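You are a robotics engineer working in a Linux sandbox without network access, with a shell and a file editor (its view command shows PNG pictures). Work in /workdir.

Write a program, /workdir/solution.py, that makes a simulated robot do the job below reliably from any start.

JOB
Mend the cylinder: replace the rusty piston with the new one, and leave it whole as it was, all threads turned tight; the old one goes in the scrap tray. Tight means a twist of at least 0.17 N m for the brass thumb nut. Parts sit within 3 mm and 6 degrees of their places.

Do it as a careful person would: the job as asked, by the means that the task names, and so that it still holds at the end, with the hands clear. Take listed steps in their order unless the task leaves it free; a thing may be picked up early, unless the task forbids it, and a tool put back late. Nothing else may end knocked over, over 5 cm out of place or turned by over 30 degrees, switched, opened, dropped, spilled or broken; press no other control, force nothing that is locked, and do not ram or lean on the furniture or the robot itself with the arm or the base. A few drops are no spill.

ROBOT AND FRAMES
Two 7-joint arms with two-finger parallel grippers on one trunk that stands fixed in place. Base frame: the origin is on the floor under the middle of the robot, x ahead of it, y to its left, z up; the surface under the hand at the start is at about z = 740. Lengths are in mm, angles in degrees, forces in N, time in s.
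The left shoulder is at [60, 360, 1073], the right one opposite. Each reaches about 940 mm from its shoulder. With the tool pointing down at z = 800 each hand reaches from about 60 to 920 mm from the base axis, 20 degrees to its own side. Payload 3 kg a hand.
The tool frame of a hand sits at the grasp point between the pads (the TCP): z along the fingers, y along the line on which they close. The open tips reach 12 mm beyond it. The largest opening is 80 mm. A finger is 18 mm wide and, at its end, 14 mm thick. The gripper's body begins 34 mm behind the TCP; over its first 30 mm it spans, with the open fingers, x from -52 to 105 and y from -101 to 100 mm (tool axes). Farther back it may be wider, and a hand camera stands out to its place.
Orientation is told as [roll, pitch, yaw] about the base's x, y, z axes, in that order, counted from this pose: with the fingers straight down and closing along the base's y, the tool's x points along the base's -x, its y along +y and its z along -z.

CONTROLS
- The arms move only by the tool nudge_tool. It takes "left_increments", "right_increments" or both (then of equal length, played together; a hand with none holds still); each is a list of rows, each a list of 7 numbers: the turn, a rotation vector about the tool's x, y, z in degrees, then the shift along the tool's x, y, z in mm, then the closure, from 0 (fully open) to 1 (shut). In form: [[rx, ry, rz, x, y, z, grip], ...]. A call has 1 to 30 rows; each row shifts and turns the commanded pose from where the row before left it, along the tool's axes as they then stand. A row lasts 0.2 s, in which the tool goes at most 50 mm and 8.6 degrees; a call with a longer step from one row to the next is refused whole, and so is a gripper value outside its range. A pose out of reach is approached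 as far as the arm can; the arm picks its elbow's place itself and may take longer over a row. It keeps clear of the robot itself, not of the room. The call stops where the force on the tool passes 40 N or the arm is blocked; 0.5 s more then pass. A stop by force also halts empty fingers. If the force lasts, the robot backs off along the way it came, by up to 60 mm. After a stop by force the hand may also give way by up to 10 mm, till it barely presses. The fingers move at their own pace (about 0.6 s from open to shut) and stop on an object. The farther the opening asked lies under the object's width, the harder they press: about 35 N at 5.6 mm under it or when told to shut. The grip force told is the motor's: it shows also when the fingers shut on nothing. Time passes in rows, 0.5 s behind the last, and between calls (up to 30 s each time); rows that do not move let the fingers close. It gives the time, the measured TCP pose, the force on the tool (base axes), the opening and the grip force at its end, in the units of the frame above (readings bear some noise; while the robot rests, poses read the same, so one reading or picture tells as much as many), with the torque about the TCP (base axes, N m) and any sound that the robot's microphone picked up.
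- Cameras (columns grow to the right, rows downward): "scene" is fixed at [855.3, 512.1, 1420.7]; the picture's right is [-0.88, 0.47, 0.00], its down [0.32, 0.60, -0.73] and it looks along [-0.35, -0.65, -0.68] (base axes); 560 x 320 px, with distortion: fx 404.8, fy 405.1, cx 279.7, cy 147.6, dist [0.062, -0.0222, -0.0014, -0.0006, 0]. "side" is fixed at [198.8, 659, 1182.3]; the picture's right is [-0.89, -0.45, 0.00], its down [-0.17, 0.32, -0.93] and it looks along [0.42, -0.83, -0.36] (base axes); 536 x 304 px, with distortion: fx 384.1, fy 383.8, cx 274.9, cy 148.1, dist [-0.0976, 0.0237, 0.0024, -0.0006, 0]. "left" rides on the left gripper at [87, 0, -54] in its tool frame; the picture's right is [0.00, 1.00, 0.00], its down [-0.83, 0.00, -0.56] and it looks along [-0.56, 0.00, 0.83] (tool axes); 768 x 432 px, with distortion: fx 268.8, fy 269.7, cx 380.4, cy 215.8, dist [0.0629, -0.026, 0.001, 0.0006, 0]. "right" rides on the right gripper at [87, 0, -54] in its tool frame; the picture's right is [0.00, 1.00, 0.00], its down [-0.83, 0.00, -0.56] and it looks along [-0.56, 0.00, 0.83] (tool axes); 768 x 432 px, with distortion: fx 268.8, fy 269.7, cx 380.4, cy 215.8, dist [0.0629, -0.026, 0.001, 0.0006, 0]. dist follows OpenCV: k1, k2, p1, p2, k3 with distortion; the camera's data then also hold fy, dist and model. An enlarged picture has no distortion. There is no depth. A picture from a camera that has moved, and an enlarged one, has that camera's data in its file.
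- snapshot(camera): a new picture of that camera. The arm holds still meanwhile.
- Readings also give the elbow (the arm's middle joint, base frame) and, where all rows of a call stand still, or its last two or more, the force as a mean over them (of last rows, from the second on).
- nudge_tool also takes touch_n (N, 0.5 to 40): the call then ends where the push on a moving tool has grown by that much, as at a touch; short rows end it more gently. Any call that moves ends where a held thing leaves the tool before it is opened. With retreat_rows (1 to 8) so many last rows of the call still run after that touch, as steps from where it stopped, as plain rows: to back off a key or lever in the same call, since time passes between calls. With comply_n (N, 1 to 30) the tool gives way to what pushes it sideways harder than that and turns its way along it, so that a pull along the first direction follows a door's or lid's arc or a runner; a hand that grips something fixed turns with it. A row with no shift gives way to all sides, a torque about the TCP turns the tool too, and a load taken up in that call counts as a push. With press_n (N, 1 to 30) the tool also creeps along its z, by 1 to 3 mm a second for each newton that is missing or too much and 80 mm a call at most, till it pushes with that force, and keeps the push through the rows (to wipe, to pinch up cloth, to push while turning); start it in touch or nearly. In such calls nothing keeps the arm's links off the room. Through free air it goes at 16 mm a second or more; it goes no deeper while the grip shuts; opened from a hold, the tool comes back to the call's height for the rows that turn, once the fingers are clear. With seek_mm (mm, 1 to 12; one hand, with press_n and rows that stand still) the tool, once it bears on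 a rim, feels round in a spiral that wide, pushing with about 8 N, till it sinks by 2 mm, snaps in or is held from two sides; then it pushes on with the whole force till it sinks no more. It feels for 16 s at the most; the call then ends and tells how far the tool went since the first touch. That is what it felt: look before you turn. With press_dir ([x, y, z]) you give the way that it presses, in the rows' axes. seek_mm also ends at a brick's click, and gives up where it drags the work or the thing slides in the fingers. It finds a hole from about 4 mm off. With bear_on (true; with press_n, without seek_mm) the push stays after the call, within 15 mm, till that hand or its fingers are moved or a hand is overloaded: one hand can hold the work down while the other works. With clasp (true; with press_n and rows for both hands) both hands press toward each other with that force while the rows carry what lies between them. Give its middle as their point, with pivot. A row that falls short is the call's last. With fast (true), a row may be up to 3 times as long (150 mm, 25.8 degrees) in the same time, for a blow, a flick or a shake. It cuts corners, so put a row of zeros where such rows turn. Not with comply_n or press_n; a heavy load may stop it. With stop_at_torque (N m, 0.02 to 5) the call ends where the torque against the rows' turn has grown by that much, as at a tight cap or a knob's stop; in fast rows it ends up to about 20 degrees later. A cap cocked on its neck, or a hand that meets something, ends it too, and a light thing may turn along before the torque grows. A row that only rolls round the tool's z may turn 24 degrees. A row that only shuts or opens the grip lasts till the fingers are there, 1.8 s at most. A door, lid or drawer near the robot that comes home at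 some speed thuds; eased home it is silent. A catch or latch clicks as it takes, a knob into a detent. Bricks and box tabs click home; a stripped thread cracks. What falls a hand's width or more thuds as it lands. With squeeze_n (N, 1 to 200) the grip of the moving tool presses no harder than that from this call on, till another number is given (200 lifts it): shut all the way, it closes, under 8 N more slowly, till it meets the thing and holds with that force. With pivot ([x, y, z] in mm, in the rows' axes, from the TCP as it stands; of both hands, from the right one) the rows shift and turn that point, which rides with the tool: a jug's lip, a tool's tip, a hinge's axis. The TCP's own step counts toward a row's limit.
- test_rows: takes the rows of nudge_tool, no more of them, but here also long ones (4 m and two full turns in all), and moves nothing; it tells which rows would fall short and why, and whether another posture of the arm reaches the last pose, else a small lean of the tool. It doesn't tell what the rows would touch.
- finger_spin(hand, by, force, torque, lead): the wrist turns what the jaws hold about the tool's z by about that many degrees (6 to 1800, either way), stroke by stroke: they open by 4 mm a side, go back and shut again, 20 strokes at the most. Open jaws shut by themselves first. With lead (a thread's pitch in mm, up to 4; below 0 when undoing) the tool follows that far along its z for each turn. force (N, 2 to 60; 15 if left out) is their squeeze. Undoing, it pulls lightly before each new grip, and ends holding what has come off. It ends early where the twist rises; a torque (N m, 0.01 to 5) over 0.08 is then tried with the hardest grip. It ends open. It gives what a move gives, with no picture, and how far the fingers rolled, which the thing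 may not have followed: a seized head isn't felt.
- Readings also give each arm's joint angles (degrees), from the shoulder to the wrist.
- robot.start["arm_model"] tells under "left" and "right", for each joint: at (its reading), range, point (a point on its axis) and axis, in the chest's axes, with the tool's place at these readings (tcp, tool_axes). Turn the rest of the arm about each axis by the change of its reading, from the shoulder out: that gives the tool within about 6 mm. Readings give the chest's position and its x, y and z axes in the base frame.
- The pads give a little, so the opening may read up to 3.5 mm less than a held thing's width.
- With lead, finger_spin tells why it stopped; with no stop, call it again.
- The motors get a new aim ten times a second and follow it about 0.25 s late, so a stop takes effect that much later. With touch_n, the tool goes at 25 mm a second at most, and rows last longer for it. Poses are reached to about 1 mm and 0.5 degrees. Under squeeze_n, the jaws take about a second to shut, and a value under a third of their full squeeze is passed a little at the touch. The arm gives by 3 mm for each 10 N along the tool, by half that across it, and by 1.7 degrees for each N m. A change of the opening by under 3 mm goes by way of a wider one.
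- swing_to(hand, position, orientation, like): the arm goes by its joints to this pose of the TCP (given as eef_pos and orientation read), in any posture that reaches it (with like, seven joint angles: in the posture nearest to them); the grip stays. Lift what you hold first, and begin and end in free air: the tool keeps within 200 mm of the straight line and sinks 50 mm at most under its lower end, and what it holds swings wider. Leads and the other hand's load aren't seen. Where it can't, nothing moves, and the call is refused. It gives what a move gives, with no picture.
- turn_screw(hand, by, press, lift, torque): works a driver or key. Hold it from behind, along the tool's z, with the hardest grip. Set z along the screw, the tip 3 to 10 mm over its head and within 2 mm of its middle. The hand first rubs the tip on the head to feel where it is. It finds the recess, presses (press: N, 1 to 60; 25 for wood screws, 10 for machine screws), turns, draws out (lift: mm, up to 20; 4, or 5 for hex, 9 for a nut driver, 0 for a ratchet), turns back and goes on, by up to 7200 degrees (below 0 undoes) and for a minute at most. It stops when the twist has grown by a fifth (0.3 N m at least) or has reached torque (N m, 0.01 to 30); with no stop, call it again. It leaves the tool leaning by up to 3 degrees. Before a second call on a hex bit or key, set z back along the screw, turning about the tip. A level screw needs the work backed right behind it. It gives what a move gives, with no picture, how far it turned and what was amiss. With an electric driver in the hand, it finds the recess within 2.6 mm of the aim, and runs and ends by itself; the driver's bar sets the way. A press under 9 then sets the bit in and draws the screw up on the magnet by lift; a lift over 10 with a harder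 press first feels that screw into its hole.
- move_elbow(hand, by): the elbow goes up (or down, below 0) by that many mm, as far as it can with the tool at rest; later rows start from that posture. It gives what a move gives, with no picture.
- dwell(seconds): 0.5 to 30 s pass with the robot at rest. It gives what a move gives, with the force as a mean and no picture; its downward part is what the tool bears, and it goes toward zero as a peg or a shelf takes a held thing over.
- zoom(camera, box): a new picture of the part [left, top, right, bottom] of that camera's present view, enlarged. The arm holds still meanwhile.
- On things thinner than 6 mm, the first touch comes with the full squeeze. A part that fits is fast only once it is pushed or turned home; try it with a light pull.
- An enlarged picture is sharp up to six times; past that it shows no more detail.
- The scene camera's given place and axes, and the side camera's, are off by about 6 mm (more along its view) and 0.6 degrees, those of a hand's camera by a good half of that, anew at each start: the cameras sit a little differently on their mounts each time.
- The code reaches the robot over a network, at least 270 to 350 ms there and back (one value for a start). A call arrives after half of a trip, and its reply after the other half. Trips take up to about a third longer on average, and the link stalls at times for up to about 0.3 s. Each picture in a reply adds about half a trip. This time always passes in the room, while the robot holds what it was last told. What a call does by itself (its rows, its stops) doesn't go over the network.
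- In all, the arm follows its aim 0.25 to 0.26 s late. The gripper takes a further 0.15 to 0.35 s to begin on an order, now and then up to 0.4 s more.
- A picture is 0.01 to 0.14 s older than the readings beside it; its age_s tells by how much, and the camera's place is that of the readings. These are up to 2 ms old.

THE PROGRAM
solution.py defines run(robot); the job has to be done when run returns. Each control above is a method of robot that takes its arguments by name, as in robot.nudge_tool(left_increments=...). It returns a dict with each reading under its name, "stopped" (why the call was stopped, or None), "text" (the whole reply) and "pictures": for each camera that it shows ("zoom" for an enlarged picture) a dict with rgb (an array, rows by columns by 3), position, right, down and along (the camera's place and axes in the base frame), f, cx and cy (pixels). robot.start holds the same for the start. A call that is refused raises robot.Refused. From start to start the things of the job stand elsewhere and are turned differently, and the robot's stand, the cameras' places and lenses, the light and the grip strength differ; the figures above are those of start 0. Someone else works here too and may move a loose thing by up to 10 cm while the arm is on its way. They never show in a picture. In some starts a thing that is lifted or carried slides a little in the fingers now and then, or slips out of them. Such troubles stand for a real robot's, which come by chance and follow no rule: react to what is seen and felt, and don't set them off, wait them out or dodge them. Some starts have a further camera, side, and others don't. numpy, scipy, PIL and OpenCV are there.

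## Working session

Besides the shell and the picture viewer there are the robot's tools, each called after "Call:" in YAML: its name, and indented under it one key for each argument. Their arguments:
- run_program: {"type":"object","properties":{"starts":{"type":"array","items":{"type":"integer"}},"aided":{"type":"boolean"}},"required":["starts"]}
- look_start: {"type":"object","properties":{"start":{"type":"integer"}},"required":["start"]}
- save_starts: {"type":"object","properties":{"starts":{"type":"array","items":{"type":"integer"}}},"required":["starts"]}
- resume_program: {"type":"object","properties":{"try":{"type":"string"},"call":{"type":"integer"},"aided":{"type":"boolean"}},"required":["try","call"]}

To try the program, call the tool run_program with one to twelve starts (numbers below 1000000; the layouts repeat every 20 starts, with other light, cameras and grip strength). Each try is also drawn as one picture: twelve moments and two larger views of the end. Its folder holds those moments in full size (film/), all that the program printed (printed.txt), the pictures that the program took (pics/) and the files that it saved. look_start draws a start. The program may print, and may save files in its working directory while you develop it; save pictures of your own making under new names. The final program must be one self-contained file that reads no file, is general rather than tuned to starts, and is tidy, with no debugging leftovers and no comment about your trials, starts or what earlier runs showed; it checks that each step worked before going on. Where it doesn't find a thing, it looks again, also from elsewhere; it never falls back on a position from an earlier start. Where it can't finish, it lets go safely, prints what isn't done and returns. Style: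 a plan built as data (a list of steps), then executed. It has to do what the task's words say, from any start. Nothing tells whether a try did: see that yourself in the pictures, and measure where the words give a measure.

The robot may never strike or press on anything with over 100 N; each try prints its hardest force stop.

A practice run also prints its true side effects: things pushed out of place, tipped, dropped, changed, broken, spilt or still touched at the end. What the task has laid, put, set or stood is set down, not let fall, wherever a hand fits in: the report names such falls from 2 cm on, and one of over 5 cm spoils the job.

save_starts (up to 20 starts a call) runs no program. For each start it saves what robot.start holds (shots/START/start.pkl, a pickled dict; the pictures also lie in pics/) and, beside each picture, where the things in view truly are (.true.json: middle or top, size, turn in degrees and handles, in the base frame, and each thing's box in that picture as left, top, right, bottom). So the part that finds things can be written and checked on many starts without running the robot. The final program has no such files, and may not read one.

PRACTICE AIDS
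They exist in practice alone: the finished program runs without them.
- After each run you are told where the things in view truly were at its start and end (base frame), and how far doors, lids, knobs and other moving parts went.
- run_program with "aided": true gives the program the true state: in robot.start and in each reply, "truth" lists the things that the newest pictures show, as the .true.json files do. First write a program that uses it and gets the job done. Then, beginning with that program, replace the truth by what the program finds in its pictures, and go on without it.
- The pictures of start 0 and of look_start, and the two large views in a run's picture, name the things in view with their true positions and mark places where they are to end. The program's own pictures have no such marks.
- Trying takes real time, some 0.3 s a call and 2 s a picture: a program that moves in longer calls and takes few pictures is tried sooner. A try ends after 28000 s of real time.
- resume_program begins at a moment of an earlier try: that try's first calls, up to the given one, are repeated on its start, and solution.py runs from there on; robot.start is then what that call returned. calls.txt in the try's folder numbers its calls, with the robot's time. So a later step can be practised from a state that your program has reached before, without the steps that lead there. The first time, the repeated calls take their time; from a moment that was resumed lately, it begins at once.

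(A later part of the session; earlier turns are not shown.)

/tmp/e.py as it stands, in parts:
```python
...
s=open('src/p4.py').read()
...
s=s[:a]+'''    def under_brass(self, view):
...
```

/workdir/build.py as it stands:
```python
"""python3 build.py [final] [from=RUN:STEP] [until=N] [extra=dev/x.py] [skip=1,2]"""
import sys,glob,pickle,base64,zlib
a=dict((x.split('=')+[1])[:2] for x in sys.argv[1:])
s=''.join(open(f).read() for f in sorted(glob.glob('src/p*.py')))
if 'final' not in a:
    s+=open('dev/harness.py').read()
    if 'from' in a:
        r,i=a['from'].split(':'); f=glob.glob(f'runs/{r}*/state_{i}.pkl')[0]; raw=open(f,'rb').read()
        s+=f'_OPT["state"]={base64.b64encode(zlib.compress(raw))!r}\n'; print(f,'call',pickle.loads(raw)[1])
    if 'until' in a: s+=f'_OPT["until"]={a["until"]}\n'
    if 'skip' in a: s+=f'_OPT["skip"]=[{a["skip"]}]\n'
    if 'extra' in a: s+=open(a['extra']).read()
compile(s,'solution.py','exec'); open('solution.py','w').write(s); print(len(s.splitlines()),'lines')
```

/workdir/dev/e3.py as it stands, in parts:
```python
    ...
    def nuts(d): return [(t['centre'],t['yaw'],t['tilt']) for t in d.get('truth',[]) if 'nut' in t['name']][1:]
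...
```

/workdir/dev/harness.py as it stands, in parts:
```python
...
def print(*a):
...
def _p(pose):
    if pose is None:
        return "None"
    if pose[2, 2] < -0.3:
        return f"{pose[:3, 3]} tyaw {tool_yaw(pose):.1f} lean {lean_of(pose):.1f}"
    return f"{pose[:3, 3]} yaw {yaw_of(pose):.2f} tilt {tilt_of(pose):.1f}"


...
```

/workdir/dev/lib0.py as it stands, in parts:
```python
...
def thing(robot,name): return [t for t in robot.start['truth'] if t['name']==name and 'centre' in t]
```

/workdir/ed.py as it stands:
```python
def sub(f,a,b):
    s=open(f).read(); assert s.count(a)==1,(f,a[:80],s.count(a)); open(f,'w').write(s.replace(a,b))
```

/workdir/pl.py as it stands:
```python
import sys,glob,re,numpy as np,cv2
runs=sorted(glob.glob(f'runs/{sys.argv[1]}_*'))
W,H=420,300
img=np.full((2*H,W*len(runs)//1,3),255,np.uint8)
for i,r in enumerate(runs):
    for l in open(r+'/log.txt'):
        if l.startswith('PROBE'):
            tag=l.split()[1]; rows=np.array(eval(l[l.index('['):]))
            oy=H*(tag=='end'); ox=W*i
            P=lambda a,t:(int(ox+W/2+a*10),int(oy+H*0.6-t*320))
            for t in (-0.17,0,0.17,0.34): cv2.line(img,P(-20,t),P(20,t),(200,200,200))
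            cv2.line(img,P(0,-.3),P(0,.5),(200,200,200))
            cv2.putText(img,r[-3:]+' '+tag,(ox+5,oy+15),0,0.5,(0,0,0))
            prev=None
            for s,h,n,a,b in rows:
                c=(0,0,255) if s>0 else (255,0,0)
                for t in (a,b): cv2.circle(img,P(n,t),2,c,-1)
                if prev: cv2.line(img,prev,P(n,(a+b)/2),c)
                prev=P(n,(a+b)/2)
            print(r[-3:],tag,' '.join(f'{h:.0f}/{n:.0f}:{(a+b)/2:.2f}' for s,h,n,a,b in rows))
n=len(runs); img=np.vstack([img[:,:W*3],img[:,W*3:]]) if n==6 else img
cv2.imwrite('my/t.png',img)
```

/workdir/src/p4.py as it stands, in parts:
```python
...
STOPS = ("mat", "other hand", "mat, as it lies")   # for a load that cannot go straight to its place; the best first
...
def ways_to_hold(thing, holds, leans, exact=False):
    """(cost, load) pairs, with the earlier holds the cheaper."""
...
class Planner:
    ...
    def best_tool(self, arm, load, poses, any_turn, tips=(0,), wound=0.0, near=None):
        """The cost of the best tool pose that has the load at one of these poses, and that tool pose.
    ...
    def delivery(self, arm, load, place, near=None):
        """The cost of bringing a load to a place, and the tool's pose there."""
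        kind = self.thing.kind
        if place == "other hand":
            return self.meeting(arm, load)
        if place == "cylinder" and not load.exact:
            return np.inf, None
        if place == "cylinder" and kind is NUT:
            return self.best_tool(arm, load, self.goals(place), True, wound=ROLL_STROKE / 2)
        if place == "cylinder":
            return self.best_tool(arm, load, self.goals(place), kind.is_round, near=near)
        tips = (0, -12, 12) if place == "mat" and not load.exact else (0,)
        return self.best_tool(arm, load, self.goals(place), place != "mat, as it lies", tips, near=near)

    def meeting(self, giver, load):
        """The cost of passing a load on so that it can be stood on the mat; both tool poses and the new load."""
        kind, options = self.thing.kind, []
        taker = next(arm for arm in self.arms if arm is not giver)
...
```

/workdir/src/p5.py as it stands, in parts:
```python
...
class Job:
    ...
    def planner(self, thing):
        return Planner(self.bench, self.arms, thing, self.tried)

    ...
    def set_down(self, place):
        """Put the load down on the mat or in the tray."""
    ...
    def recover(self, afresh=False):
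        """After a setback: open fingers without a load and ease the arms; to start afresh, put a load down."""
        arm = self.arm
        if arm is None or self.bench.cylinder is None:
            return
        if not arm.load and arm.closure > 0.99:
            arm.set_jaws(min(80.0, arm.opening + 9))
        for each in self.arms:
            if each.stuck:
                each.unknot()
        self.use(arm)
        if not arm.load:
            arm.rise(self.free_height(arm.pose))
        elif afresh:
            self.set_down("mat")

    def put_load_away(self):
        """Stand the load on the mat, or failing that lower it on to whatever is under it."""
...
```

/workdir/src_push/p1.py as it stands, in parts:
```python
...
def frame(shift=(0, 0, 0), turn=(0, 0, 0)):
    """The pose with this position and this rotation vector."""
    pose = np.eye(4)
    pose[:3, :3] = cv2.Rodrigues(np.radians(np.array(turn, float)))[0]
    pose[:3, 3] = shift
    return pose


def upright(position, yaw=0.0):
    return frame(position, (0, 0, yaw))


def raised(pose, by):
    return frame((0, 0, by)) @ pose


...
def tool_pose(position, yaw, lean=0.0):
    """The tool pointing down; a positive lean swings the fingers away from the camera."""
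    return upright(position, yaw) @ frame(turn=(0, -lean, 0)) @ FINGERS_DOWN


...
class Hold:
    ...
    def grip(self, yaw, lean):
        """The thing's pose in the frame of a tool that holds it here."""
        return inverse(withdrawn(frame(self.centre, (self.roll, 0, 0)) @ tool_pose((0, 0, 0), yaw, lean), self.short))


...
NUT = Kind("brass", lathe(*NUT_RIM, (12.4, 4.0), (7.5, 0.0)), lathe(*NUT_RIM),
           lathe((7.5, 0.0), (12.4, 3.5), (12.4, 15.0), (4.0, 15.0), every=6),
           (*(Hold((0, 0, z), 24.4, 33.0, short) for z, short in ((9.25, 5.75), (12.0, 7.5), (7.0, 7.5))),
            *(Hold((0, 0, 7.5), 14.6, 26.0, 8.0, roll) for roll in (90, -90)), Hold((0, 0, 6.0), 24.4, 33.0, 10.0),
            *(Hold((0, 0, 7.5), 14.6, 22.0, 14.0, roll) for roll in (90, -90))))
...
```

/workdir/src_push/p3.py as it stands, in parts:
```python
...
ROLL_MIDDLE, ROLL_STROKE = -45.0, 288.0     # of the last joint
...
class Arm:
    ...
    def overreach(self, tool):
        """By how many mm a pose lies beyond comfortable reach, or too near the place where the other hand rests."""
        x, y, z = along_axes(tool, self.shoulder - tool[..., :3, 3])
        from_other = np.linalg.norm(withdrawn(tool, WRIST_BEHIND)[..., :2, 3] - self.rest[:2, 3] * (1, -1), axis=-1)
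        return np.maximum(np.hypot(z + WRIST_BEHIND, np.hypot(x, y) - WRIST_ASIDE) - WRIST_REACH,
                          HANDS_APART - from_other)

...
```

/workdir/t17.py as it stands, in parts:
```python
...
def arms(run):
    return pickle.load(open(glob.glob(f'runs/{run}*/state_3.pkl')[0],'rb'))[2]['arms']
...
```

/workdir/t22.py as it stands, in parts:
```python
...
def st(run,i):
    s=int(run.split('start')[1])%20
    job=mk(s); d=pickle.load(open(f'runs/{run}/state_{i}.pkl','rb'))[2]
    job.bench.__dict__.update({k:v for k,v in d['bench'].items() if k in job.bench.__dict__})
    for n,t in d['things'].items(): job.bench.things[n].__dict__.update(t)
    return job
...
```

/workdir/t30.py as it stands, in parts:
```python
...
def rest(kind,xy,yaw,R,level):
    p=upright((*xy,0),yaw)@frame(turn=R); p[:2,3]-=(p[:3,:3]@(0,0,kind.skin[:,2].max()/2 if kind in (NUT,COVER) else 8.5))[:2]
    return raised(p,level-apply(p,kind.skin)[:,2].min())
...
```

```bash
cd /workdir && python3 pl.py 037; grep -n "STEP\|pick:\|carry\|Setback" runs/037_start229/log.txt | cut -c1-220; sed -n '/^STEP 4/,$p' runs/037_start229/log.txt | grep -v TRUTH | cut -c1-200 | head -70; cat t22.py t10.py
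```

```text
228 start -2/-1:-0.21 -4/-1:-0.12 -6/-2:-0.18 -8/-2:-0.26 -10/-2:-0.21 -12/-3:-0.21 -14/-3:-0.14 -16/-3:-0.05 -18/-3:-0.06 -20/-3:-0.05 -22/-4:-0.04 -24/-4:-0.04 -22/-3:0.23 -20/-3:0.21 -18/-2:0.24 -16/-2:0.24 -14/-2:0.23 -12/-2:0.10 -10/-2:0.14 -8/-2:0.06 -6/-2:0.07 -4/-2:0.04 -2/-2:-0.03 0/-2:0.02 2/-2:0.07 4/-2:0.10 6/-2:0.24 8/-1:0.42 10/0:0.39 12/0:0.14
228 end -2/0:-0.17 -4/0:-0.04 -6/0:-0.06 -8/0:0.00 -10/0:-0.01 -12/-1:-0.10 -14/-1:-0.12 -16/-1:-0.21 -18/-3:-0.17 -20/-5:-0.23 -22/-6:-0.14 -24/-8:-0.16 -22/-8:0.15 -20/-8:0.18 -18/-7:0.27 -16/-6:0.19 -14/-4:0.22 -12/-3:0.30 -10/-1:0.24 -8/1:0.29 -6/1:0.32 -4/2:0.26 -2/2:0.23 -0/3:0.24 2/3:0.24 4/3:0.20 6/4:0.21 8/4:0.23 10/4:0.08 12/4:0.08
230 start -2/0:-0.10 -4/0:-0.06 -6/0:-0.06 -8/0:-0.02 -10/0:-0.10 -12/0:-0.14 -14/-1:-0.14 -16/-1:-0.12 -18/-3:-0.19 -20/-5:-0.17 -22/-7:-0.22 -24/-9:-0.17 -22/-9:0.07 -20/-8:0.16 -18/-7:0.27 -16/-6:0.28 -14/-5:0.33 -12/-3:0.35 -10/-1:0.38 -8/1:0.35 -6/2:0.36 -4/3:0.32 -2/3:0.29 -0/3:0.26 2/4:0.24 4/4:0.21 6/4:0.18 8/4:0.20 10/4:0.21 12/4:0.04
230 end -2/-1:-0.22 -4/-1:-0.21 -6/-2:-0.23 -8/-2:-0.12 -10/-2:-0.16 -12/-2:-0.05 -14/-2:-0.06 -16/-2:-0.06 -18/-2:-0.01 -20/-2:-0.05 -22/-3:-0.04 -24/-3:-0.15 -22/-3:0.18 -20/-2:0.32 -18/-2:0.39 -16/-1:0.33 -14/-1:0.28 -12/0:0.28 -10/0:0.21 -8/0:0.15 -6/1:0.26 -4/1:0.18 -2/1:0.14 -0/1:0.07 2/1:0.11 4/1:0.02 6/1:-0.07 8/1:0.02 10/1:0.16 12/1:0.33
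231 start -2/-1:-0.24 -4/-1:-0.21 -6/-1:-0.14 -8/-1:-0.05 -10/-2:0.01 -12/-2:-0.12 -14/-2:-0.01 -16/-2:0.03 -18/-2:-0.02 -20/-2:-0.14 -22/-2:-0.13 -24/-3:-0.21 -22/-3:0.11 -20/-3:0.28 -18/-2:0.22 -16/-2:0.23 -14/-1:0.33 -12/-1:0.25 -10/-1:0.28 -8/0:0.29 -6/0:0.19 -4/0:0.25 -2/0:0.15 -0/0:0.07 2/0:0.11 4/0:0.04 6/0:0.00 8/0:0.07 10/0:0.12 12/0:0.27
231 end -2/0:-0.11 -4/0:-0.13 -6/-1:-0.19 -8/-2:-0.27 -10/-4:-0.21 -12/-6:-0.10 -14/-8:-0.14 -16/-10:-0.12 -18/-12:-0.17 -20/-14:-0.11 -22/-16:-0.20 -24/-18:-0.16 -22/-18:0.12 -20/-17:0.17 -18/-16:0.20 -16/-14:0.20 -14/-13:0.21 -12/-11:0.24 -10/-9:0.12 -8/-8:0.20 -7/-6:0.23 -5/-4:0.35 -2/-3:0.35 -1/-1:0.24 2/0:0.41 4/1:0.26 6/1:0.29 8/1:0.32 10/2:0.15 12/2:0.23
232 start -2/0:-0.02 -4/0:-0.04 -6/-1:-0.07 -8/-1:-0.21 -10/-1:-0.17 -12/-2:-0.28 -14/-3:-0.33 -15/-5:-0.22 -17/-7:-0.20 -20/-9:-0.27 -22/-11:-0.15 -24/-13:-0.16 -22/-13:0.03 -20/-13:0.13 -18/-13:0.15 -16/-12:0.35 -14/-11:0.28 -12/-9:0.28 -10/-7:0.35 -8/-6:0.28 -6/-5:0.30 -4/-5:0.27 -2/-4:0.30 -0/-4:0.35 2/-4:0.20 4/-3:0.21 6/-3:0.15 8/-3:0.10 10/-3:0.18 12/-3:0.16
232 end -2/0:-0.18 -4/0:-0.02 -6/-1:-0.02 -8/-1:-0.12 -10/-1:0.01 -12/-1:0.02 -14/-1:-0.08 -16/-1:-0.20 -18/-2:-0.17 -20/-3:-0.29 -22/-5:-0.21 -24/-6:-0.22 -22/-6:0.17 -20/-6:0.19 -19/-6:0.23 -17/-4:0.18 -14/-3:0.35 -12/-1:0.29 -11/0:0.23 -8/1:0.37 -6/1:0.31 -4/2:0.36 -3/2:0.27 -0/2:0.16 2/3:0.18 4/3:0.23 6/3:0.21 8/3:0.08 10/3:0.12 12/3:0.14
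233 start -2/-1:-0.24 -4/-1:-0.15 -6/-1:-0.17 -8/-2:-0.07 -10/-2:-0.12 -12/-2:-0.07 -14/-2:0.00 -16/-2:0.02 -19/-2:0.09 -20/-2:0.01 -22/-2:-0.14 -24/-2:-0.14 -22/-2:0.24 -20/-2:0.24 -19/-1:0.39 -16/-1:0.32 -15/0:0.29 -13/0:0.31 -10/0:0.21 -8/0:0.23 -6/0:0.15 -4/1:0.07 -2/1:0.11 -0/1:0.08 2/1:0.03 4/0:-0.04 6/0:-0.07 8/0:0.00 10/0:0.22 11/1:0.21
233 end -2/0:-0.09 -3/-1:-0.12 -6/-1:-0.17 -8/-2:-0.17 -10/-4:-0.18 -12/-6:-0.19 -14/-8:-0.16 -16/-10:-0.24 -18/-12:-0.17 -20/-14:-0.16 -21/-16:-0.11 -23/-18:-0.11 -22/-18:0.10 -20/-18:0.12 -18/-17:0.17 -16/-15:0.20 -14/-13:0.19 -12/-11:0.21 -10/-9:0.26 -8/-8:0.24 -6/-6:0.23 -4/-5:0.29 -2/-3:0.29 -0/-1:0.27 2/0:0.35 4/1:0.28 6/1:0.29 8/1:0.23 10/2:0.21 12/2:0.23
1:STEP 0 at call 0: find the cylinder and the tray
15:STEP 1 at call 3: calibrate the hand cameras
49:STEP 2 at call 24: find the new piston
69:STEP 3 at call 36: take off the first nut
74:     pick: first nut -> mat: left [ 465.08 -181.63  869.08] tyaw -99.8 lean 0.0 hold (0, 0, 9.25) short 5.75 exact True grip turn [0. 0. 0.] 
118:     carry: [500.  50. 752.] yaw 0.00 tilt 0.0 
130:STEP 4 at call 75: take off the second nut
135:     pick: second nut -> mat: left [457.14 -93.99 869.08] tyaw -99.8 lean 0.0 hold (0, 0, 9.25) short 5.75 exact True grip turn [0. 0. 0.] 
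177:Setback while trying to take off the second nut: the left hand cannot bring the second nut to the mat.
183:Setback while trying to take off the second nut: the left hand cannot bring the second nut to the mat.
189:Setback while trying to take off the second nut: the left hand cannot bring the second nut to the mat.
190:Setback while trying to take off the second nut: the left hand cannot bring the second nut to the mat.
196:Setback while trying to take off the second nut: the left hand cannot bring the second nut to the mat.
202:Setback while trying to take off the second nut: the left hand cannot bring the second nut to the mat.
203:Setback while trying to take off the second nut: the left hand cannot bring the second nut to the mat.
208:Setback while trying to take off the second nut: the left hand cannot bring the second nut to the mat.
214:Setback while trying to take off the second nut: the left hand cannot bring the second nut to the mat.
215:Setback while trying to take off the second nut: the left hand cannot bring the second nut to the mat.
STEP 4 at call 75: take off the second nut
  #76 t176.7 l n11  p[382.9, -41.6, 1011.9] o[0.1, -0.1, -51.2] F[-0.1, 0.1, -0.9] Tz-0.03 op32.9 J[51, -2, 1, 130, 0, 52, 0] E[105, 301, 1391]
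  #77 snapshot {'camera': 'left'}
     fit_plate: 80.0 [ 460.86 -137.86  752.  ] yaw 95.19 tilt 0.0 d [-0.25 -0.05] 0.01 
     take_in: first nut [498.  51. 752.]; scrap tray [ 559. -341.  752.]; new piston [602.   5. 752.] 
     pick: second nut -> mat: left [457.14 -93.99 869.08] tyaw -99.8 lean 0.0 hold (0, 0, 9.25) short 5.75 exact True grip turn [0. 0. 0.] 
  #78 t179.8 l n7  p[454.8, -94.9, 922.4] o[-0.4, 0.0, -100.0] F[1.1, 0.4, 0.7] Tz0.04 op32.9 J[48, 20, 1, 115, 0, 46, -51] E[184, 218, 1340]
  #79 zoom {'camera': 'left', 'box': [222, 56, 530, 377]}
     fit_plate: 80.0 [ 460.96 -138.37  752.  ] yaw 95.28 tilt 0.0 d [-0.14 -0.57] 0.10 
  #80 t182.8 l n8 {'touch_n': 6.0} p[459.3, -92.8, 883.5] o[0.2, -0.2, -99.9] F[0.6, -0.4, -0.3] Tz-0.01 op32.9 J[48, 24, 1, 116, -1, 40, -51] E[196, 208, 1329]
  #81 t184.6 l n3 {'touch_n': 6.0} p[457.5, -93.9, 868.6] o[0.0, 0.4, -99.4] F[-0.4, 0.0, -0.1] Tz-0.01 op32.9 J[48, 26, 1, 116, -1, 39, -50] E[200, 204, 1322]
  #82 t187.1 l n8  p[456.2, -94.3, 868.2] o[-0.3, -0.1, 121.1] F[-0.2, -1.2, 0.0] Tz0.0 op32.9 J[24, 28, 26, 115, -19, 41, -177] E[241, 243, 1319]
  #83 t188.1 l n1 {'touch_n': 6.0} p[457.2, -94.2, 868.4] o[0.2, 0.1, 121.6] F[-0.1, 0.5, 0.0] Tz0.0 op32.9 J[23, 28, 26, 115, -18, 40, -177] E[242, 241, 1316]
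  #84 t192.6 l n14 {'squeeze_n': 25.0} p[457.3, -94.2, 869.1] o[-0.1, 0.2, 50.9] F[-2.4, -3.3, 1.9] Tz-0.04 op24.8 J[73, 28, -25, 115, 18, 40, 88] E[154, 165, 1320]
     turn: -289.3  proud 0.80 twist -0.04 
  #85 t196.8 l n15  p[458.0, -93.2, 868.4] o[-0.1, 0.1, 121.4] F[0.3, -0.1, -0.6] Tz-0.01 op33.4 J[24, 28, 25, 115, -18, 40, -178] E[242, 242, 1317]
  #86 t198.0 l n1 {'touch_n': 6.0} p[456.9, -93.9, 867.4] o[0.2, -0.3, 122.0] F[0.3, 0.0, -0.2] Tz0.0 op33.4 J[24, 28, 25, 115, -18, 41, -177] E[240, 239, 1315]
  #87 t202.3 l n14 {'squeeze_n': 25.0} p[457.8, -93.5, 868.3] o[0.0, 0.3, 50.7] F[3.7, 0.9, -0.2] Tz0.03 op23.7 J[73, 28, -25, 115, 19, 40, 87] E[155, 164, 1315]
     turn: -288.7  proud 1.61 twist 0.03 
  #88 t206.5 l n15  p[457.3, -95.2, 867.7] o[0.2, -0.2, 121.8] F[-1.1, 0.4, 0.3] Tz0.03 op33.0 J[23, 29, 27, 115, -19, 41, -177] E[244, 240, 1314]
  #89 t207.7 l n1 {'touch_n': 6.0} p[456.5, -94.6, 867.9] o[0.2, -0.2, 122.4] F[-0.1, -0.2, 0.2] Tz0.02 op33.0 J[23, 28, 27, 115, -19, 41, -176] E[243, 243, 1316]
  #90 t211.7 l n13 {'squeeze_n': 25.0} p[457.3, -93.9, 868.6] o[-0.1, 0.0, 50.7] F[3.3, -2.5, -0.9] Tz-0.01 op24.3 J[73, 28, -25, 115, 18, 40, 88] E[156, 164, 1317]
     turn: -288.3  proud 2.41 twist -0.01 
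  #91 t216.0 l n15  p[457.2, -93.0, 866.8] o[0.1, 0.2, 121.2] F[-0.6, 0.1, 0.0] Tz0.02 op32.9 J[23, 28, 27, 116, -19, 40, -177] E[246, 243, 1317]
  #92 t217.1 l n1 {'touch_n': 6.0} p[456.6, -93.7, 868.4] o[-0.1, -0.4, 121.7] F[0.2, -0.1, 0.2] Tz-0.03 op32.9 J[25, 28, 25, 115, -18, 41, -178] E[244, 239, 1316]
  #93 t221.4 l n14 {'squeeze_n': 25.0} p[457.0, -94.5, 869.0] o[0.0, -0.3, 49.7] F[2.4, 2.1, -1.0] Tz0.01 op23.8 J[72, 28, -24, 115, 16, 40, 88] E[157, 167, 1318]
     turn: -288.0  proud 3.21 twist 0.01 
  #94 t225.8 l n15  p[456.7, -94.4, 868.6] o[-0.2, 0.1, 121.6] F[0.4, 0.2, -0.1] Tz0.01 op32.7 J[24, 28, 26, 115, -19, 40, -177] E[241, 239, 1315]
  #95 t229.9 l n14 {'squeeze_n': 25.0} p[457.4, -94.0, 869.4] o[0.0, -0.2, 50.7] F[0.3, 4.0, 2.5] Tz0.0 op24.1 J[74, 28, -25, 115, 18, 40, 88] E[153, 167, 1320]
     turn: -289.1  proud 4.01 twist -0.00 
  #96 t234.4 l n15  p[455.6, -93.8, 869.0] o[-0.2, -0.4, 120.8] F[0.1, 0.6, 0.6] Tz0.0 op33.4 J[23, 28, 26, 115, -19, 41, -178] E[241, 241, 1319]
  #97 t235.5 l n1 {'touch_n': 6.0} p[457.2, -94.6, 867.4] o[0.2, 0.2, 121.3] F[-0.8, -0.6, 0.2] Tz0.0 op33.4 J[23, 28, 26, 115, -19, 40, -178] E[243, 243, 1314]
  #98 t239.8 l n14 {'squeeze_n': 25.0} p[457.5, -93.6, 868.1] o[-0.3, 0.1, 50.9] F[-0.3, 1.8, 2.1] Tz0.03 op23.7 J[74, 28, -26, 115, 19, 40, 87] E[157, 166, 1319]
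     turn: -289.6  proud 4.81 twist 0.03 
  #99 t244.5 l n15  p[457.2, -94.3, 867.3] o[0.0, 0.0, 121.5] F[-0.2, 0.0, 0.4] Tz-0.02 op32.9 J[23, 28, 26, 115, -19, 41, -177] E[244, 241, 1315]
  #100 t249.0 l n14 {'squeeze_n': 25.0} p[457.2, -94.1, 868.3] o[-0.2, 0.2, 50.6] F[-2.1, 3.1, -0.4] Tz-0.01 op24.4 J[74, 28, -26, 115, 19, 40, 87] E[154, 165, 1318]
     turn: -289.1  proud 5.62 twist -0.01 
  #101 t253.3 l n15  p[457.5, -95.1, 867.9] o[-0.1, 0.4, 121.9] F[-0.4, 0.1, 1.0] Tz0.01 op33.3 J[24, 28, 25, 115, -18, 40, -177] E[241, 238, 1319]
  #102 t254.6 l n1 {'touch_n': 6.0} p[457.3, -94.2, 867.5] o[0.2, -0.1, 122.5] F[-0.2, -0.4, 0.4] Tz-0.04 op33.3 J[24, 28, 25, 115, -18, 41, -177] E[240, 240, 1314]
  #103 t259.4 l n17 {'squeeze_n': 25.0} p[457.3, -94.2, 871.8] o[0.3, 0.4, 50.4] F[0.1, -0.87, 0.08] Tz-0.01 op23.7 J[72, 28, -24, 115, 17, 41, 88] E[157, 170, 1318]
     turn: -287.9  proud 6.08 twist -0.01 
  #104 t261.1 l n4 {'squeeze_n': 200.0} p[457.5, -94.0, 873.1] o[0.3, 0.4, 50.4] F[0.2, -0.15, -0.3] Tz0.03 op23.8 J[72, 27, -24, 115, 17, 41, 88] E[157, 170, 1318]
  #105 t262.8 l n4 {'touch_n': 9.0} p[457.7, -93.3, 883.4] o[0.3, 0.4, 50.3] F[-0.2, 0.5, -0.7] Tz0.0 op23.8 J[72, 26, -25, 115, 16, 42, 88] E[155, 171, 1324]
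  #106 zoom {'camera': 'left', 'box': [280, 226, 476, 419]}
     fit_outline: brass n1 [457.63 -92.35 870.38] yaw 50.31 tilt 0.3 miss 0.08 d [-0.15  0.26  1.98] 
     see_grip: [-0.1   0.29 13.02] vs grip [-0.  0. 15.] turn [-0.   -0.13 -0.  ] 
Setback while trying to take off the second nut: the left hand cannot bring the second nut to the mat.
  #107 t267.5 l n15  p[381.7, -42.0, 1009.3] o[0.2, 0.0, -50.7] F[0.6, -0.2, 0.1] Tz-0.01 op23.8 J[69, -1, -18, 130, -1, 52, 1] E[109, 303, 1392]
  #108 snapshot {'camera': 'left'}
     fit_plate: 80.0 [ 460.68 -137.72  752.  ] yaw 95.08 tilt 0.0 d [-0.43  0.09] -0.10 
     take_in: first nut [498.  51. 752.]; second nut [382. -42. 996.]; new piston [602.   5. 752.] 
Setback while trying to take off the second nut: the left hand cannot bring the second nut to the mat.
  #109 t269.6 l n1  p[383.9, -41.5, 1009.5] o[0.2, 0.0, -51.8] F[-0.2, -0.2, -0.5] Tz-0.04 op23.8 J[69, -1, -18, 130, -1, 52, 0] E[109, 305, 1391]
  #110 snapshot {'camera': 'left'}
     fit_plate: 80.0 [ 460.89 -137.57  752.  ] yaw 95.21 tilt 0.0 d [-0.22  0.24] 0.03 
     take_in: first nut [498.  51. 752.]; second nut [384. -41. 996.]; new piston [602.   5. 752.] 
Setback while trying to take off the second nut: the left hand cannot bring the second nut to the mat.
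Setback while trying to take off the second nut: the left hand cannot bring the second nut to the mat.
  #111 t271.5 l n1  p[383.3, -41.2, 1009.7] o[-0.1, -0.1, -50.9] F[0.0, 0.3, -0.8] Tz0.02 op23.8 J[69, -1, -18, 130, 0, 52, 1] E[110, 304, 1392]
  #112 snapshot {'camera': 'left'}
     fit_plate: 80.0 [ 460.54 -137.35  752.  ] yaw 95.16 tilt 0.0 d [-0.56  0.45] -0.02 
     take_in: first nut [498.  51. 752.]; second nut [384. -41. 997.]; new piston [602.   5. 752.] 
Setback while trying to take off the second nut: the left hand cannot bring the second nut to the mat.
  #113 t273.4 l n1  p[383.1, -41.4, 1010.5] o[-0.1, -0.1, -50.9] F[-0.3, -0.4, -0.2] Tz0.0 op23.8 J[69, -2, -18, 130, 0, 52, 0] E[110, 304, 1392]
  #114 snapshot {'camera': 'left'}
     fit_plate: 80.0 [ 460.65 -137.57  752.  ] yaw 95.21 tilt 0.0 d [-0.45  0.24] 0.03 
     take_in: first nut [498.  51. 752.]; second nut [383. -41. 997.]; new piston [602.   5. 752.] 
Setback while trying to take off the second nut: the left hand cannot bring the second nut to the mat.
Setback while trying to take off the second nut: the left hand cannot bring the second nut to the mat.
  #115 t275.3 l n1  p[383.1, -41.4, 1010.3] o[-0.1, -0.1, -51.5] F[0.0, 0.4, -0.6] Tz-0.01 op23.8 J[69, -2, -18, 130, 0, 52, 0] E[110, 304, 1392]
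# planner on saved states
from t10 import *
from t10 import _p,_ld
import glob,sys,cProfile,pstats
def st(run,i):
    s=int(run.split('start')[1])%20
    job=mk(s); d=pickle.load(open(f'runs/{run}/state_{i}.pkl','rb'))[2]
    job.bench.__dict__.update({k:v for k,v in d['bench'].items() if k in job.bench.__dict__})
    for n,t in d['things'].items(): job.bench.things[n].__dict__.update(t)
    return job
if __name__=='__main__':
    for run in ('012_start35','012_start39','014_start55'):
        job=st(run,7); b=job.bench; p=b.things['new piston']
        print(run,_p(p.pose),'leaflet',_p(b.leaflet),'mat',_p(b.mat),b.mat_half)
        show(job,p,'cylinder')
    job=mk(0); b=job.bench; p=b.things['new piston']
    p.pose=lying((560,-100,752+19.5),NEW_PISTON,90,98)
    cProfile.run("show(job,p,'cylinder')",'/tmp/prof'); pstats.Stats('/tmp/prof').sort_stats('cumtime').print_stats(14)
# offline planner test
import time,pickle,numpy as np
import glob as _g; exec(''.join(open(f).read() for f in sorted(_g.glob('src/p*.py')))+open('dev/harness.py').read())
class R: pass
def mk(s):
    r=R(); r.start=pickle.load(open(f'shots/{s}/start.pkl','rb')); job=Job(r)
    from truth import truth
    b=job.bench
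    for t in truth(s):
        n=t['name']
        if n=='demonstration cylinder': b.cylinder=upright((*t['centre'][:2],MAT_LEVEL),t['yaw'])
        if n=='scrap tray': b.tray.pose=upright((*t['centre'][:2],MAT_LEVEL),t['yaw'])
        if n=='new piston': b.things[n].pose=upright((*t['centre'][:2],MAT_LEVEL),0)
        if n=='cylinder service board':
            b.mat=upright((*t['centre'][:2],MAT_LEVEL),t['yaw']+90); b.mat_half=np.array([158,398.])
    b.mat_seen=(b.beyond_mat(GRID)<0).astype(np.uint8)
    return job
def show(job,thing,place):
    t=time.time(); pl=job.planner(thing); c=pl.pick(place,job.arms[0])
    print(thing.name,place,f'{time.time()-t:.1f}s', c and (c[0].name,_p(c[2]),_ld(c[1])))
    if c:
        for to in (place,'mat','other hand'):
            cost,r=pl.delivery(c[0],c[1],to)
            if r is not None:
                print('     ',to,round(cost,2),_p(r) if to!='other hand' else (_p(r[0]),r[0][:3,2],_p(r[1]),r[1][:3,2],_ld(r[2]))); break
if __name__=='__main__':
  for s in (0,1,15,19):
    job=mk(s); b=job.bench; T=b.things; print('==',s)
    p=T['new piston']
    if s in (15,19):
        c=np.array((751,163,778) if s==15 else (753,-40,778.)); ax=np.array([np.sin(np.radians(62)),0,np.cos(np.radians(62))])
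        p.pose=lying(c-38.5*ax,NEW_PISTON,0,62)
    for n in ('first nut','second nut','cover','rusty piston'):
        show(job,T[n],'tray' if 'rusty' in n else 'mat'); T[n].fitted=False
        T[n].pose=job.planner(T[n]).goals('tray' if 'rusty' in n else 'mat')[0]
    show(job,p,'cylinder')
    if s==0:
        for yaw in (0,90,200):
            p.pose=lying((560,-100,752+19.5),NEW_PISTON,yaw,98); show(job,p,'cylinder')
        p.pose=upright((600,180,752)); 
        r=T['rusty piston']; r.pose=lying((560,-100,752+14),RUSTY_PISTON,30,98); show(job,r,'tray'); r.pose=b.tray.pose
    p.fitted=True
    for n in ('cover','first nut','second nut'):
        if s==0:
            keep=T[n].pose
            T[n].pose=keep@frame((0,0,26 if n=='cover' else 15),(0,180,0)); show(job,T[n],'cylinder')
            if n=='first nut': T[n].pose=lying(keep[:3,3]+(0,0,12.4),NUT,20,90); show(job,T[n],'cylinder')
            T[n].pose=keep
        show(job,T[n],'cylinder'); T[n].fitted=True
```

View /workdir/my/t.png

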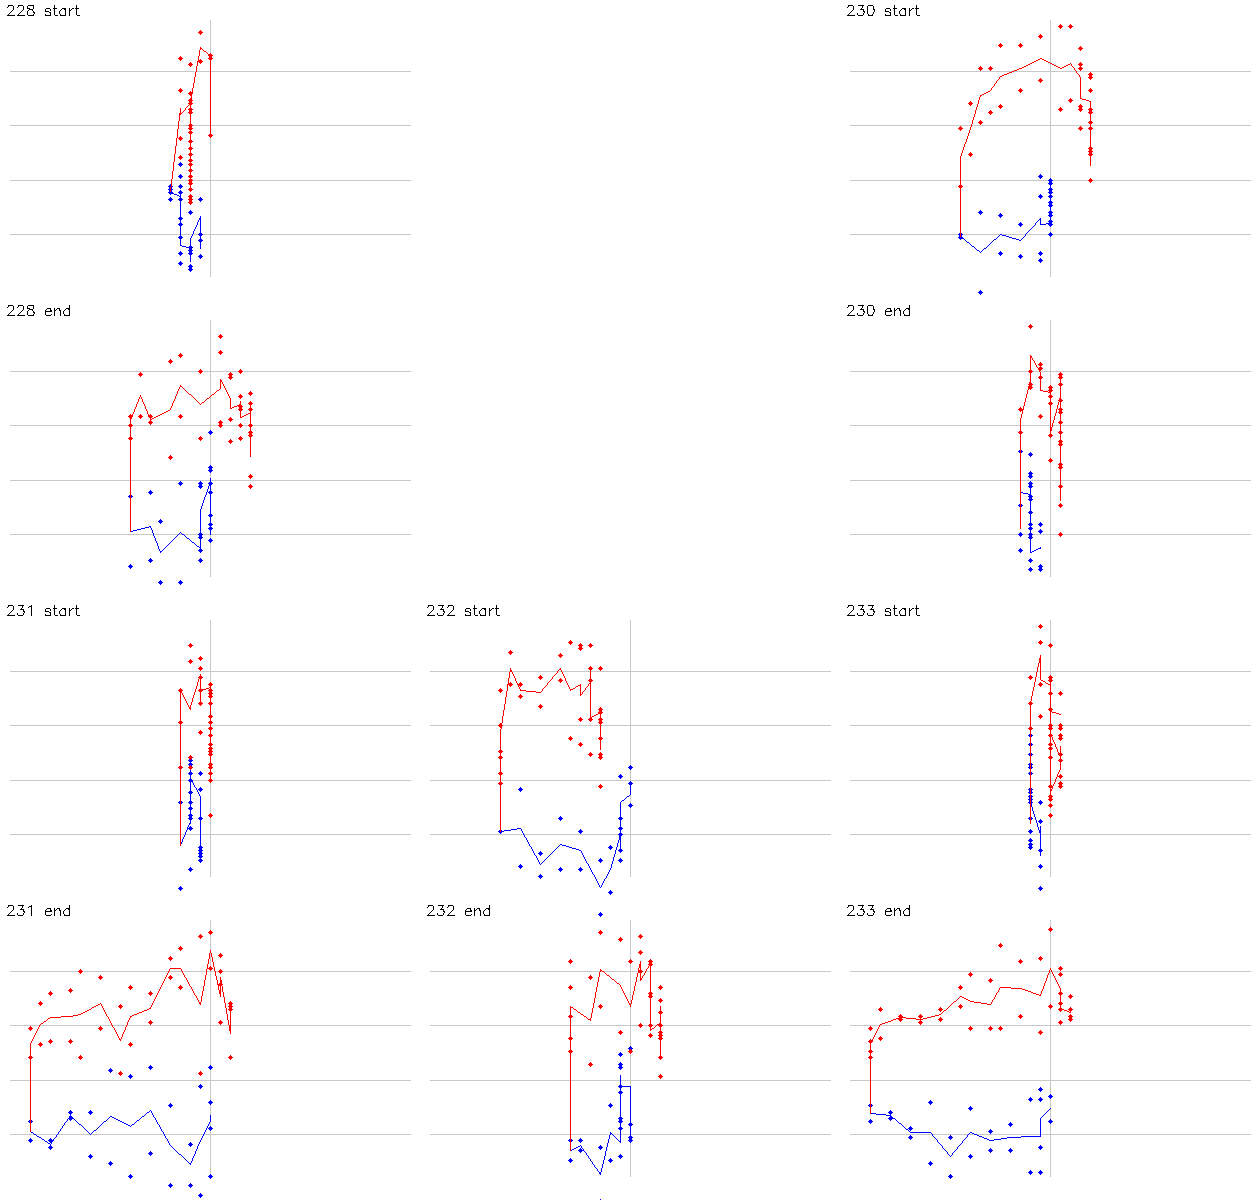

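```bash
cd /workdir && cat > t33.py <<'EOF'
from t22 import *
from t10 import _p,_ld
job=st('037_start229',4); b=job.bench; t=b.nuts[1]
for a in job.arms: print(a.name,a.shoulder,a.rest[:3,3])
print('mat',_p(b.mat),b.mat_half)
for dy in (0,-0.5,0.5):
    b.cylinder=frame((0,dy,0))@st('037_start229',4).bench.cylinder
    pl=job.planner(t)
    print([s[:2,3].round().tolist() for s in pl.spots])
    load=ways_to_hold(t,NUT.holds[:1],(0,),True)[0][1]
    for a in job.arms:
        c,tool=pl.delivery(a,load,'mat'); print(a.name,c,_p(tool))
    print([ (round(float(job.arms[0].overreach(tool_pose((*s[:2,3],767),0))))) for s in pl.spots])
EOF
python3 t33.py; grep -h "carry:" runs/027_start149/log.txt runs/025_start129/log.txt | head -8
```

```text
left [  60.   360.  1073.1] [ 350.  480. 1100.]
right [  60.  -360.  1073.1] [ 350. -480. 1100.]
mat [490.51 -93.25 752.  ] yaw 1.51 tilt 0.0 [159.84 394.13]
[[400.0, 30.0], [420.0, 30.0], [420.0, 50.0], [400.0, 50.0], [420.0, 10.0], [440.0, 10.0], [420.0, 70.0], [400.0, 10.0], [440.0, 30.0], [400.0, 70.0], [440.0, 50.0], [440.0, 90.0], [420.0, 90.0], [380.0, 30.0], [440.0, 70.0], [380.0, 50.0], [400.0, 90.0], [400.0, -10.0], [540.0, 10.0], [420.0, -10.0], [460.0, 110.0], [440.0, 110.0], [600.0, -70.0], [560.0, 70.0], [420.0, 110.0], [460.0, 10.0], [380.0, 70.0], [580.0, -70.0], [560.0, 90.0], [440.0, -10.0], [400.0, 110.0], [540.0, -10.0], [540.0, 30.0], [600.0, -90.0], [460.0, -10.0], [540.0, 110.0], [580.0, 90.0], [560.0, 50.0], [380.0, 90.0], [380.0, 10.0]]
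left 0.8713685198242727 [420.  10. 767.] tyaw -75.0 lean 0.0
right 0.34983410232945 [400.  50. 767.] tyaw 90.0 lean 0.0
[-282, -285, -300, -302, -265, -260, -313, -263, -273, -322, -286, -309, -325, -281, -298, -301, -340, -243, -184, -245, -304, -320, -90, -200, -336, -246, -321, -105, -210, -247, -352, -173, -196, -77, -232, -236, -192, -190, -341, -261]
[[400.0, 30.0], [420.0, 30.0], [420.0, 50.0], [400.0, 50.0], [420.0, 10.0], [440.0, 10.0], [420.0, 70.0], [400.0, 10.0], [440.0, 30.0], [400.0, 70.0], [440.0, 50.0], [440.0, 90.0], [420.0, 90.0], [380.0, 30.0], [440.0, 70.0], [380.0, 50.0], [400.0, 90.0], [400.0, -10.0], [540.0, 10.0], [420.0, -10.0], [460.0, 110.0], [600.0, -70.0], [440.0, 110.0], [560.0, 70.0], [460.0, 10.0], [420.0, 110.0], [580.0, -70.0], [440.0, -10.0], [380.0, 70.0], [560.0, 90.0], [400.0, 110.0], [540.0, -10.0], [540.0, 30.0], [460.0, -10.0], [600.0, -90.0], [540.0, 110.0], [580.0, 90.0], [560.0, 50.0], [480.0, -10.0], [380.0, 10.0]]
left 0.8713685198242727 [420.  10. 767.] tyaw -75.0 lean 0.0
right 0.34983410232945 [400.  50. 767.] tyaw 90.0 lean 0.0
[-282, -285, -300, -302, -265, -260, -313, -263, -273, -322, -286, -309, -325, -281, -298, -301, -340, -243, -184, -245, -304, -90, -320, -200, -246, -336, -105, -247, -321, -210, -352, -173, -196, -232, -77, -236, -192, -190, -218, -261]
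[[400.0, 30.0], [420.0, 30.0], [420.0, 50.0], [400.0, 50.0], [420.0, 10.0], [440.0, 10.0], [420.0, 70.0], [400.0, 10.0], [440.0, 30.0], [400.0, 70.0], [440.0, 50.0], [440.0, 90.0], [420.0, 90.0], [380.0, 30.0], [440.0, 70.0], [380.0, 50.0], [400.0, 90.0], [400.0, -10.0], [540.0, 10.0], [460.0, 110.0], [420.0, -10.0], [440.0, 110.0], [600.0, -70.0], [560.0, 70.0], [420.0, 110.0], [380.0, 70.0], [460.0, 10.0], [560.0, 90.0], [580.0, -70.0], [400.0, 110.0], [440.0, -10.0], [540.0, -10.0], [540.0, 30.0], [600.0, -90.0], [540.0, 110.0], [580.0, 90.0], [560.0, 50.0], [460.0, -10.0], [380.0, 90.0], [380.0, 10.0]]
left 0.8713685198242727 [420.  10. 767.] tyaw -75.0 lean 0.0
right 0.34983410232945 [400.  50. 767.] tyaw 90.0 lean 0.0
[-282, -285, -300, -302, -265, -260, -313, -263, -273, -322, -286, -309, -325, -281, -298, -301, -340, -243, -184, -304, -245, -320, -90, -200, -336, -321, -246, -210, -105, -352, -247, -173, -196, -77, -236, -192, -190, -232, -341, -261]
     carry: [460.  50. 752.] yaw 180.00 tilt 0.0 
     carry: [380.  50. 752.] yaw -135.00 tilt 0.0 
     carry: [520. 150. 752.] yaw 90.00 tilt 0.0 
     carry: [ 555.99 -343.53  756.  ] yaw 76.59 tilt 0.0 
     carry: [ 461.27 -137.98  786.  ] yaw 80.04 tilt 0.0 
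     carry: [ 461.27 -137.98  828.  ] yaw 95.04 tilt 0.0 
     carry: [ 465.14 -181.81  848.  ] yaw -144.96 tilt 0.0 
     carry: [456.88 -94.35 848.  ] yaw -144.78 tilt 0.0 
```

```bash
cd /workdir && cat > t33.py <<'EOF'
from t22 import *
from t10 import _p,_ld
job=st('037_start229',4); b=job.bench; t=b.nuts[1]; t.fitted=False; t.pose=upright((457,-93,870),50)
for z in (15,14.2,13.02,11,8):
    pl=job.planner(t)
    load=ways_to_hold(t,NUT.holds[:1],(0,),True)[0][1]; load.grip[2,3]=z
    print(z,[(to,round(float(c),2),r is not None and to!='other hand' and _p(r)) for to in STOPS for c,r in [pl.delivery(job.arms[0],load,to)]])
EOF
echo new; python3 t33.py; mkdir -p /tmp/o && cp -r src src_tmp && cp src_027/p*.py src/ && echo old && python3 t33.py; cp src_tmp/p*.py src/ && rm -r src_tmp; diff -rq src src_027
grep -h "see_grip" runs/0{15,25,27,31,37}_*/log.txt | grep "grip \[-\?0\.[ 0-9]* *-\?0\.[ 0-9]* *1[3-6]\." | python3 -c "
import sys,re,numpy as np
d=[]
for l in sys.stdin:
    a,b=[np.array(x.split(),float) for x in re.findall(r'\[([^\]]*)\]',l)[:2]]
    d.append(a[2]-b[2])
d=np.sort(d); print(len(d),d[:15].round(2),d[-15:].round(2),np.median(d))"
```

```text
new
15 [('mat', 0.87, '[420.  10. 767.] tyaw -75.0 lean 0.0'), ('other hand', inf, False), ('mat, as it lies', 1.35, '[400.  30. 767.] tyaw -100.0 lean 0.0')]
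14.2 [('mat', 0.88, '[420.   10.  766.2] tyaw -75.0 lean 0.0'), ('other hand', inf, False), ('mat, as it lies', 1.37, '[400.   30.  766.2] tyaw -100.0 lean 0.0')]
13.02 [('mat', inf, False), ('other hand', inf, False), ('mat, as it lies', inf, False)]
11 [('mat', inf, False), ('other hand', inf, False), ('mat, as it lies', inf, False)]
8 [('mat', inf, False), ('other hand', inf, False), ('mat, as it lies', inf, False)]
old
15 [('mat', 0.87, '[420.  10. 767.] tyaw -75.0 lean 0.0'), ('other hand', inf, False), ('mat, as it lies', 1.35, '[400.  30. 767.] tyaw -100.0 lean 0.0')]
14.2 [('mat', 0.88, '[420.   10.  766.2] tyaw -75.0 lean 0.0'), ('other hand', inf, False), ('mat, as it lies', 1.37, '[400.   30.  766.2] tyaw -100.0 lean 0.0')]
13.02 [('mat', inf, False), ('other hand', inf, False), ('mat, as it lies', inf, False)]
11 [('mat', inf, False), ('other hand', inf, False), ('mat, as it lies', inf, False)]
8 [('mat', inf, False), ('other hand', inf, False), ('mat, as it lies', inf, False)]
Files src/p2.py and src_027/p2.py differ
Files src/p3.py and src_027/p3.py differ
Files src/p4.py and src_027/p4.py differ
Files src/p5.py and src_027/p5.py differ
287 [-2.34 -2.25 -1.98 -1.71 -1.69 -1.67 -1.63 -1.62 -1.55 -1.54 -1.47 -1.45
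 -1.39 -1.33 -1.33] [ 0.5   0.51  0.56  0.58  0.63  0.77  0.79  0.84  1.02  1.04  1.99  7.48
  7.6   7.79 10.65] -0.2599999999999998
```

```bash
cd /workdir && cat > e_.py <<'EOF'
from ed import sub
sub('src/p4.py','''        kind = self.thing.kind
        if place == "other hand":
            return self.meeting(arm, load)
        if place == "cylinder" and not load.exact:
            return np.inf, None
        if place == "cylinder" and kind is NUT:
            return self.best_tool(arm, load, self.goals(place), True, wound=ROLL_STROKE / 2)
        if place == "cylinder":
            return self.best_tool(arm, load, self.goals(place), kind.is_round, near=near)
        tips = (0, -12, 12) if place == "mat" and not load.exact else (0,)
        return self.best_tool(arm, load, self.goals(place), place != "mat, as it lies", tips, near=near)
''','''        if place == "other hand":
            return self.meeting(arm, load)
        if place == "cylinder" and not load.exact:
            return np.inf, None
        kind, goals = self.thing.kind, self.goals(place)
        if place == "cylinder" and kind is NUT:
            return self.best_tool(arm, load, goals, True, wound=ROLL_STROKE / 2)
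        if place == "cylinder":
            return self.best_tool(arm, load, goals, kind.is_round, near=near)
        if load is arm.load:    # it may sit deeper in the fingers than was planned, so that they touch down first
            goals = goals + [raised(goal, 7) for goal in goals]
        tips = (0, -12, 12) if place == "mat" and not load.exact else (0,)
        return self.best_tool(arm, load, goals, place != "mat, as it lies", tips, near=near)
''')
sub('src/p5.py','''        elif afresh:
            self.set_down("mat")
''','''        elif afresh:
            self.put_load_away()
''')
EOF
python3 e_.py && sed -i 's/load.grip\[2,3\]=z/load.grip[2,3]=z; job.arms[0].load=load/' t33.py && python3 t33.py && python3 build.py from=037_start229:4 until=6
```

```text
15 [('mat', 0.87, '[420.  10. 767.] tyaw -75.0 lean 0.0'), ('other hand', inf, False), ('mat, as it lies', 1.35, '[400.  30. 767.] tyaw -100.0 lean 0.0')]
14.2 [('mat', 0.88, '[420.   10.  766.2] tyaw -75.0 lean 0.0'), ('other hand', inf, False), ('mat, as it lies', 1.37, '[400.   30.  766.2] tyaw -100.0 lean 0.0')]
13.02 [('mat', 2.8, '[420.    10.   772.02] tyaw -75.0 lean 0.0'), ('other hand', inf, False), ('mat, as it lies', 3.68, '[400.    30.   772.02] tyaw -100.0 lean 0.0')]
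11 [('mat', 2.83, '[420.  10. 770.] tyaw -75.0 lean 0.0'), ('other hand', inf, False), ('mat, as it lies', 3.71, '[400.  30. 770.] tyaw -100.0 lean 0.0')]
8 [('mat', 2.87, '[420.  10. 767.] tyaw -75.0 lean 0.0'), ('other hand', inf, False), ('mat, as it lies', 3.75, '[400.  30. 767.] tyaw -100.0 lean 0.0')]
runs/037_start229/state_4.pkl call 75
2036 lines
```

Call:
resume_program:
  try: "037_start229"
  call: 75

```text
start 229: the program ran to its end; ended at 312 s after 57 calls; force stops 0; side effects: none; picture: runs/038_start229/film.png
truly, at the start (base frame, mm): demonstration cylinder middle [461.0, -138.0, 805.0], turned -85.0 degrees; new piston middle [602.0, 4.0, 799.0], turned -50.0 degrees; cylinder cover middle [461.0, -138.0, 841.0], turned -85.0 degrees; brass thumb nut middle [457.0, -94.0, 855.0], turned -85.0 degrees; brass thumb nut middle [465.0, -182.0, 855.0], turned -85.0 degrees; rusty piston middle [461.0, -138.0, 833.0], turned -85.0 degrees; scrap tray top [558.0, -344.0, 756.0], turned 92.0 degrees; cylinder service board middle [490.0, -96.0, 746.0], turned -88.0 degrees; scrap tray middle [558.0, -344.0, 767.0], turned -88.0 degrees; cylinder leaflet middle [843.0, -48.0, 873.0], turned -86.0 degrees
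truly, at the end (base frame, mm): demonstration cylinder middle [461.0, -138.0, 805.0], turned -85.0 degrees; new piston middle [602.0, 4.0, 799.0], turned -50.0 degrees; cylinder cover middle [520.0, 170.0, 765.0], turned -75.0 degrees; brass thumb nut middle [420.0, 51.0, 759.0], turned 9.0 degrees; brass thumb nut middle [498.0, 51.0, 759.0], turned 5.0 degrees; rusty piston middle [461.0, -138.0, 833.0], turned -85.0 degrees; scrap tray top [558.0, -344.0, 756.0], turned 92.0 degrees; cylinder service board middle [490.0, -96.0, 746.0], turned -88.0 degrees; cylinder leaflet middle [843.0, -48.0, 873.0], turned -86.0 degrees; scrap tray middle [558.0, -344.0, 767.0], turned -88.0 degrees
FINISHED at call 132
```

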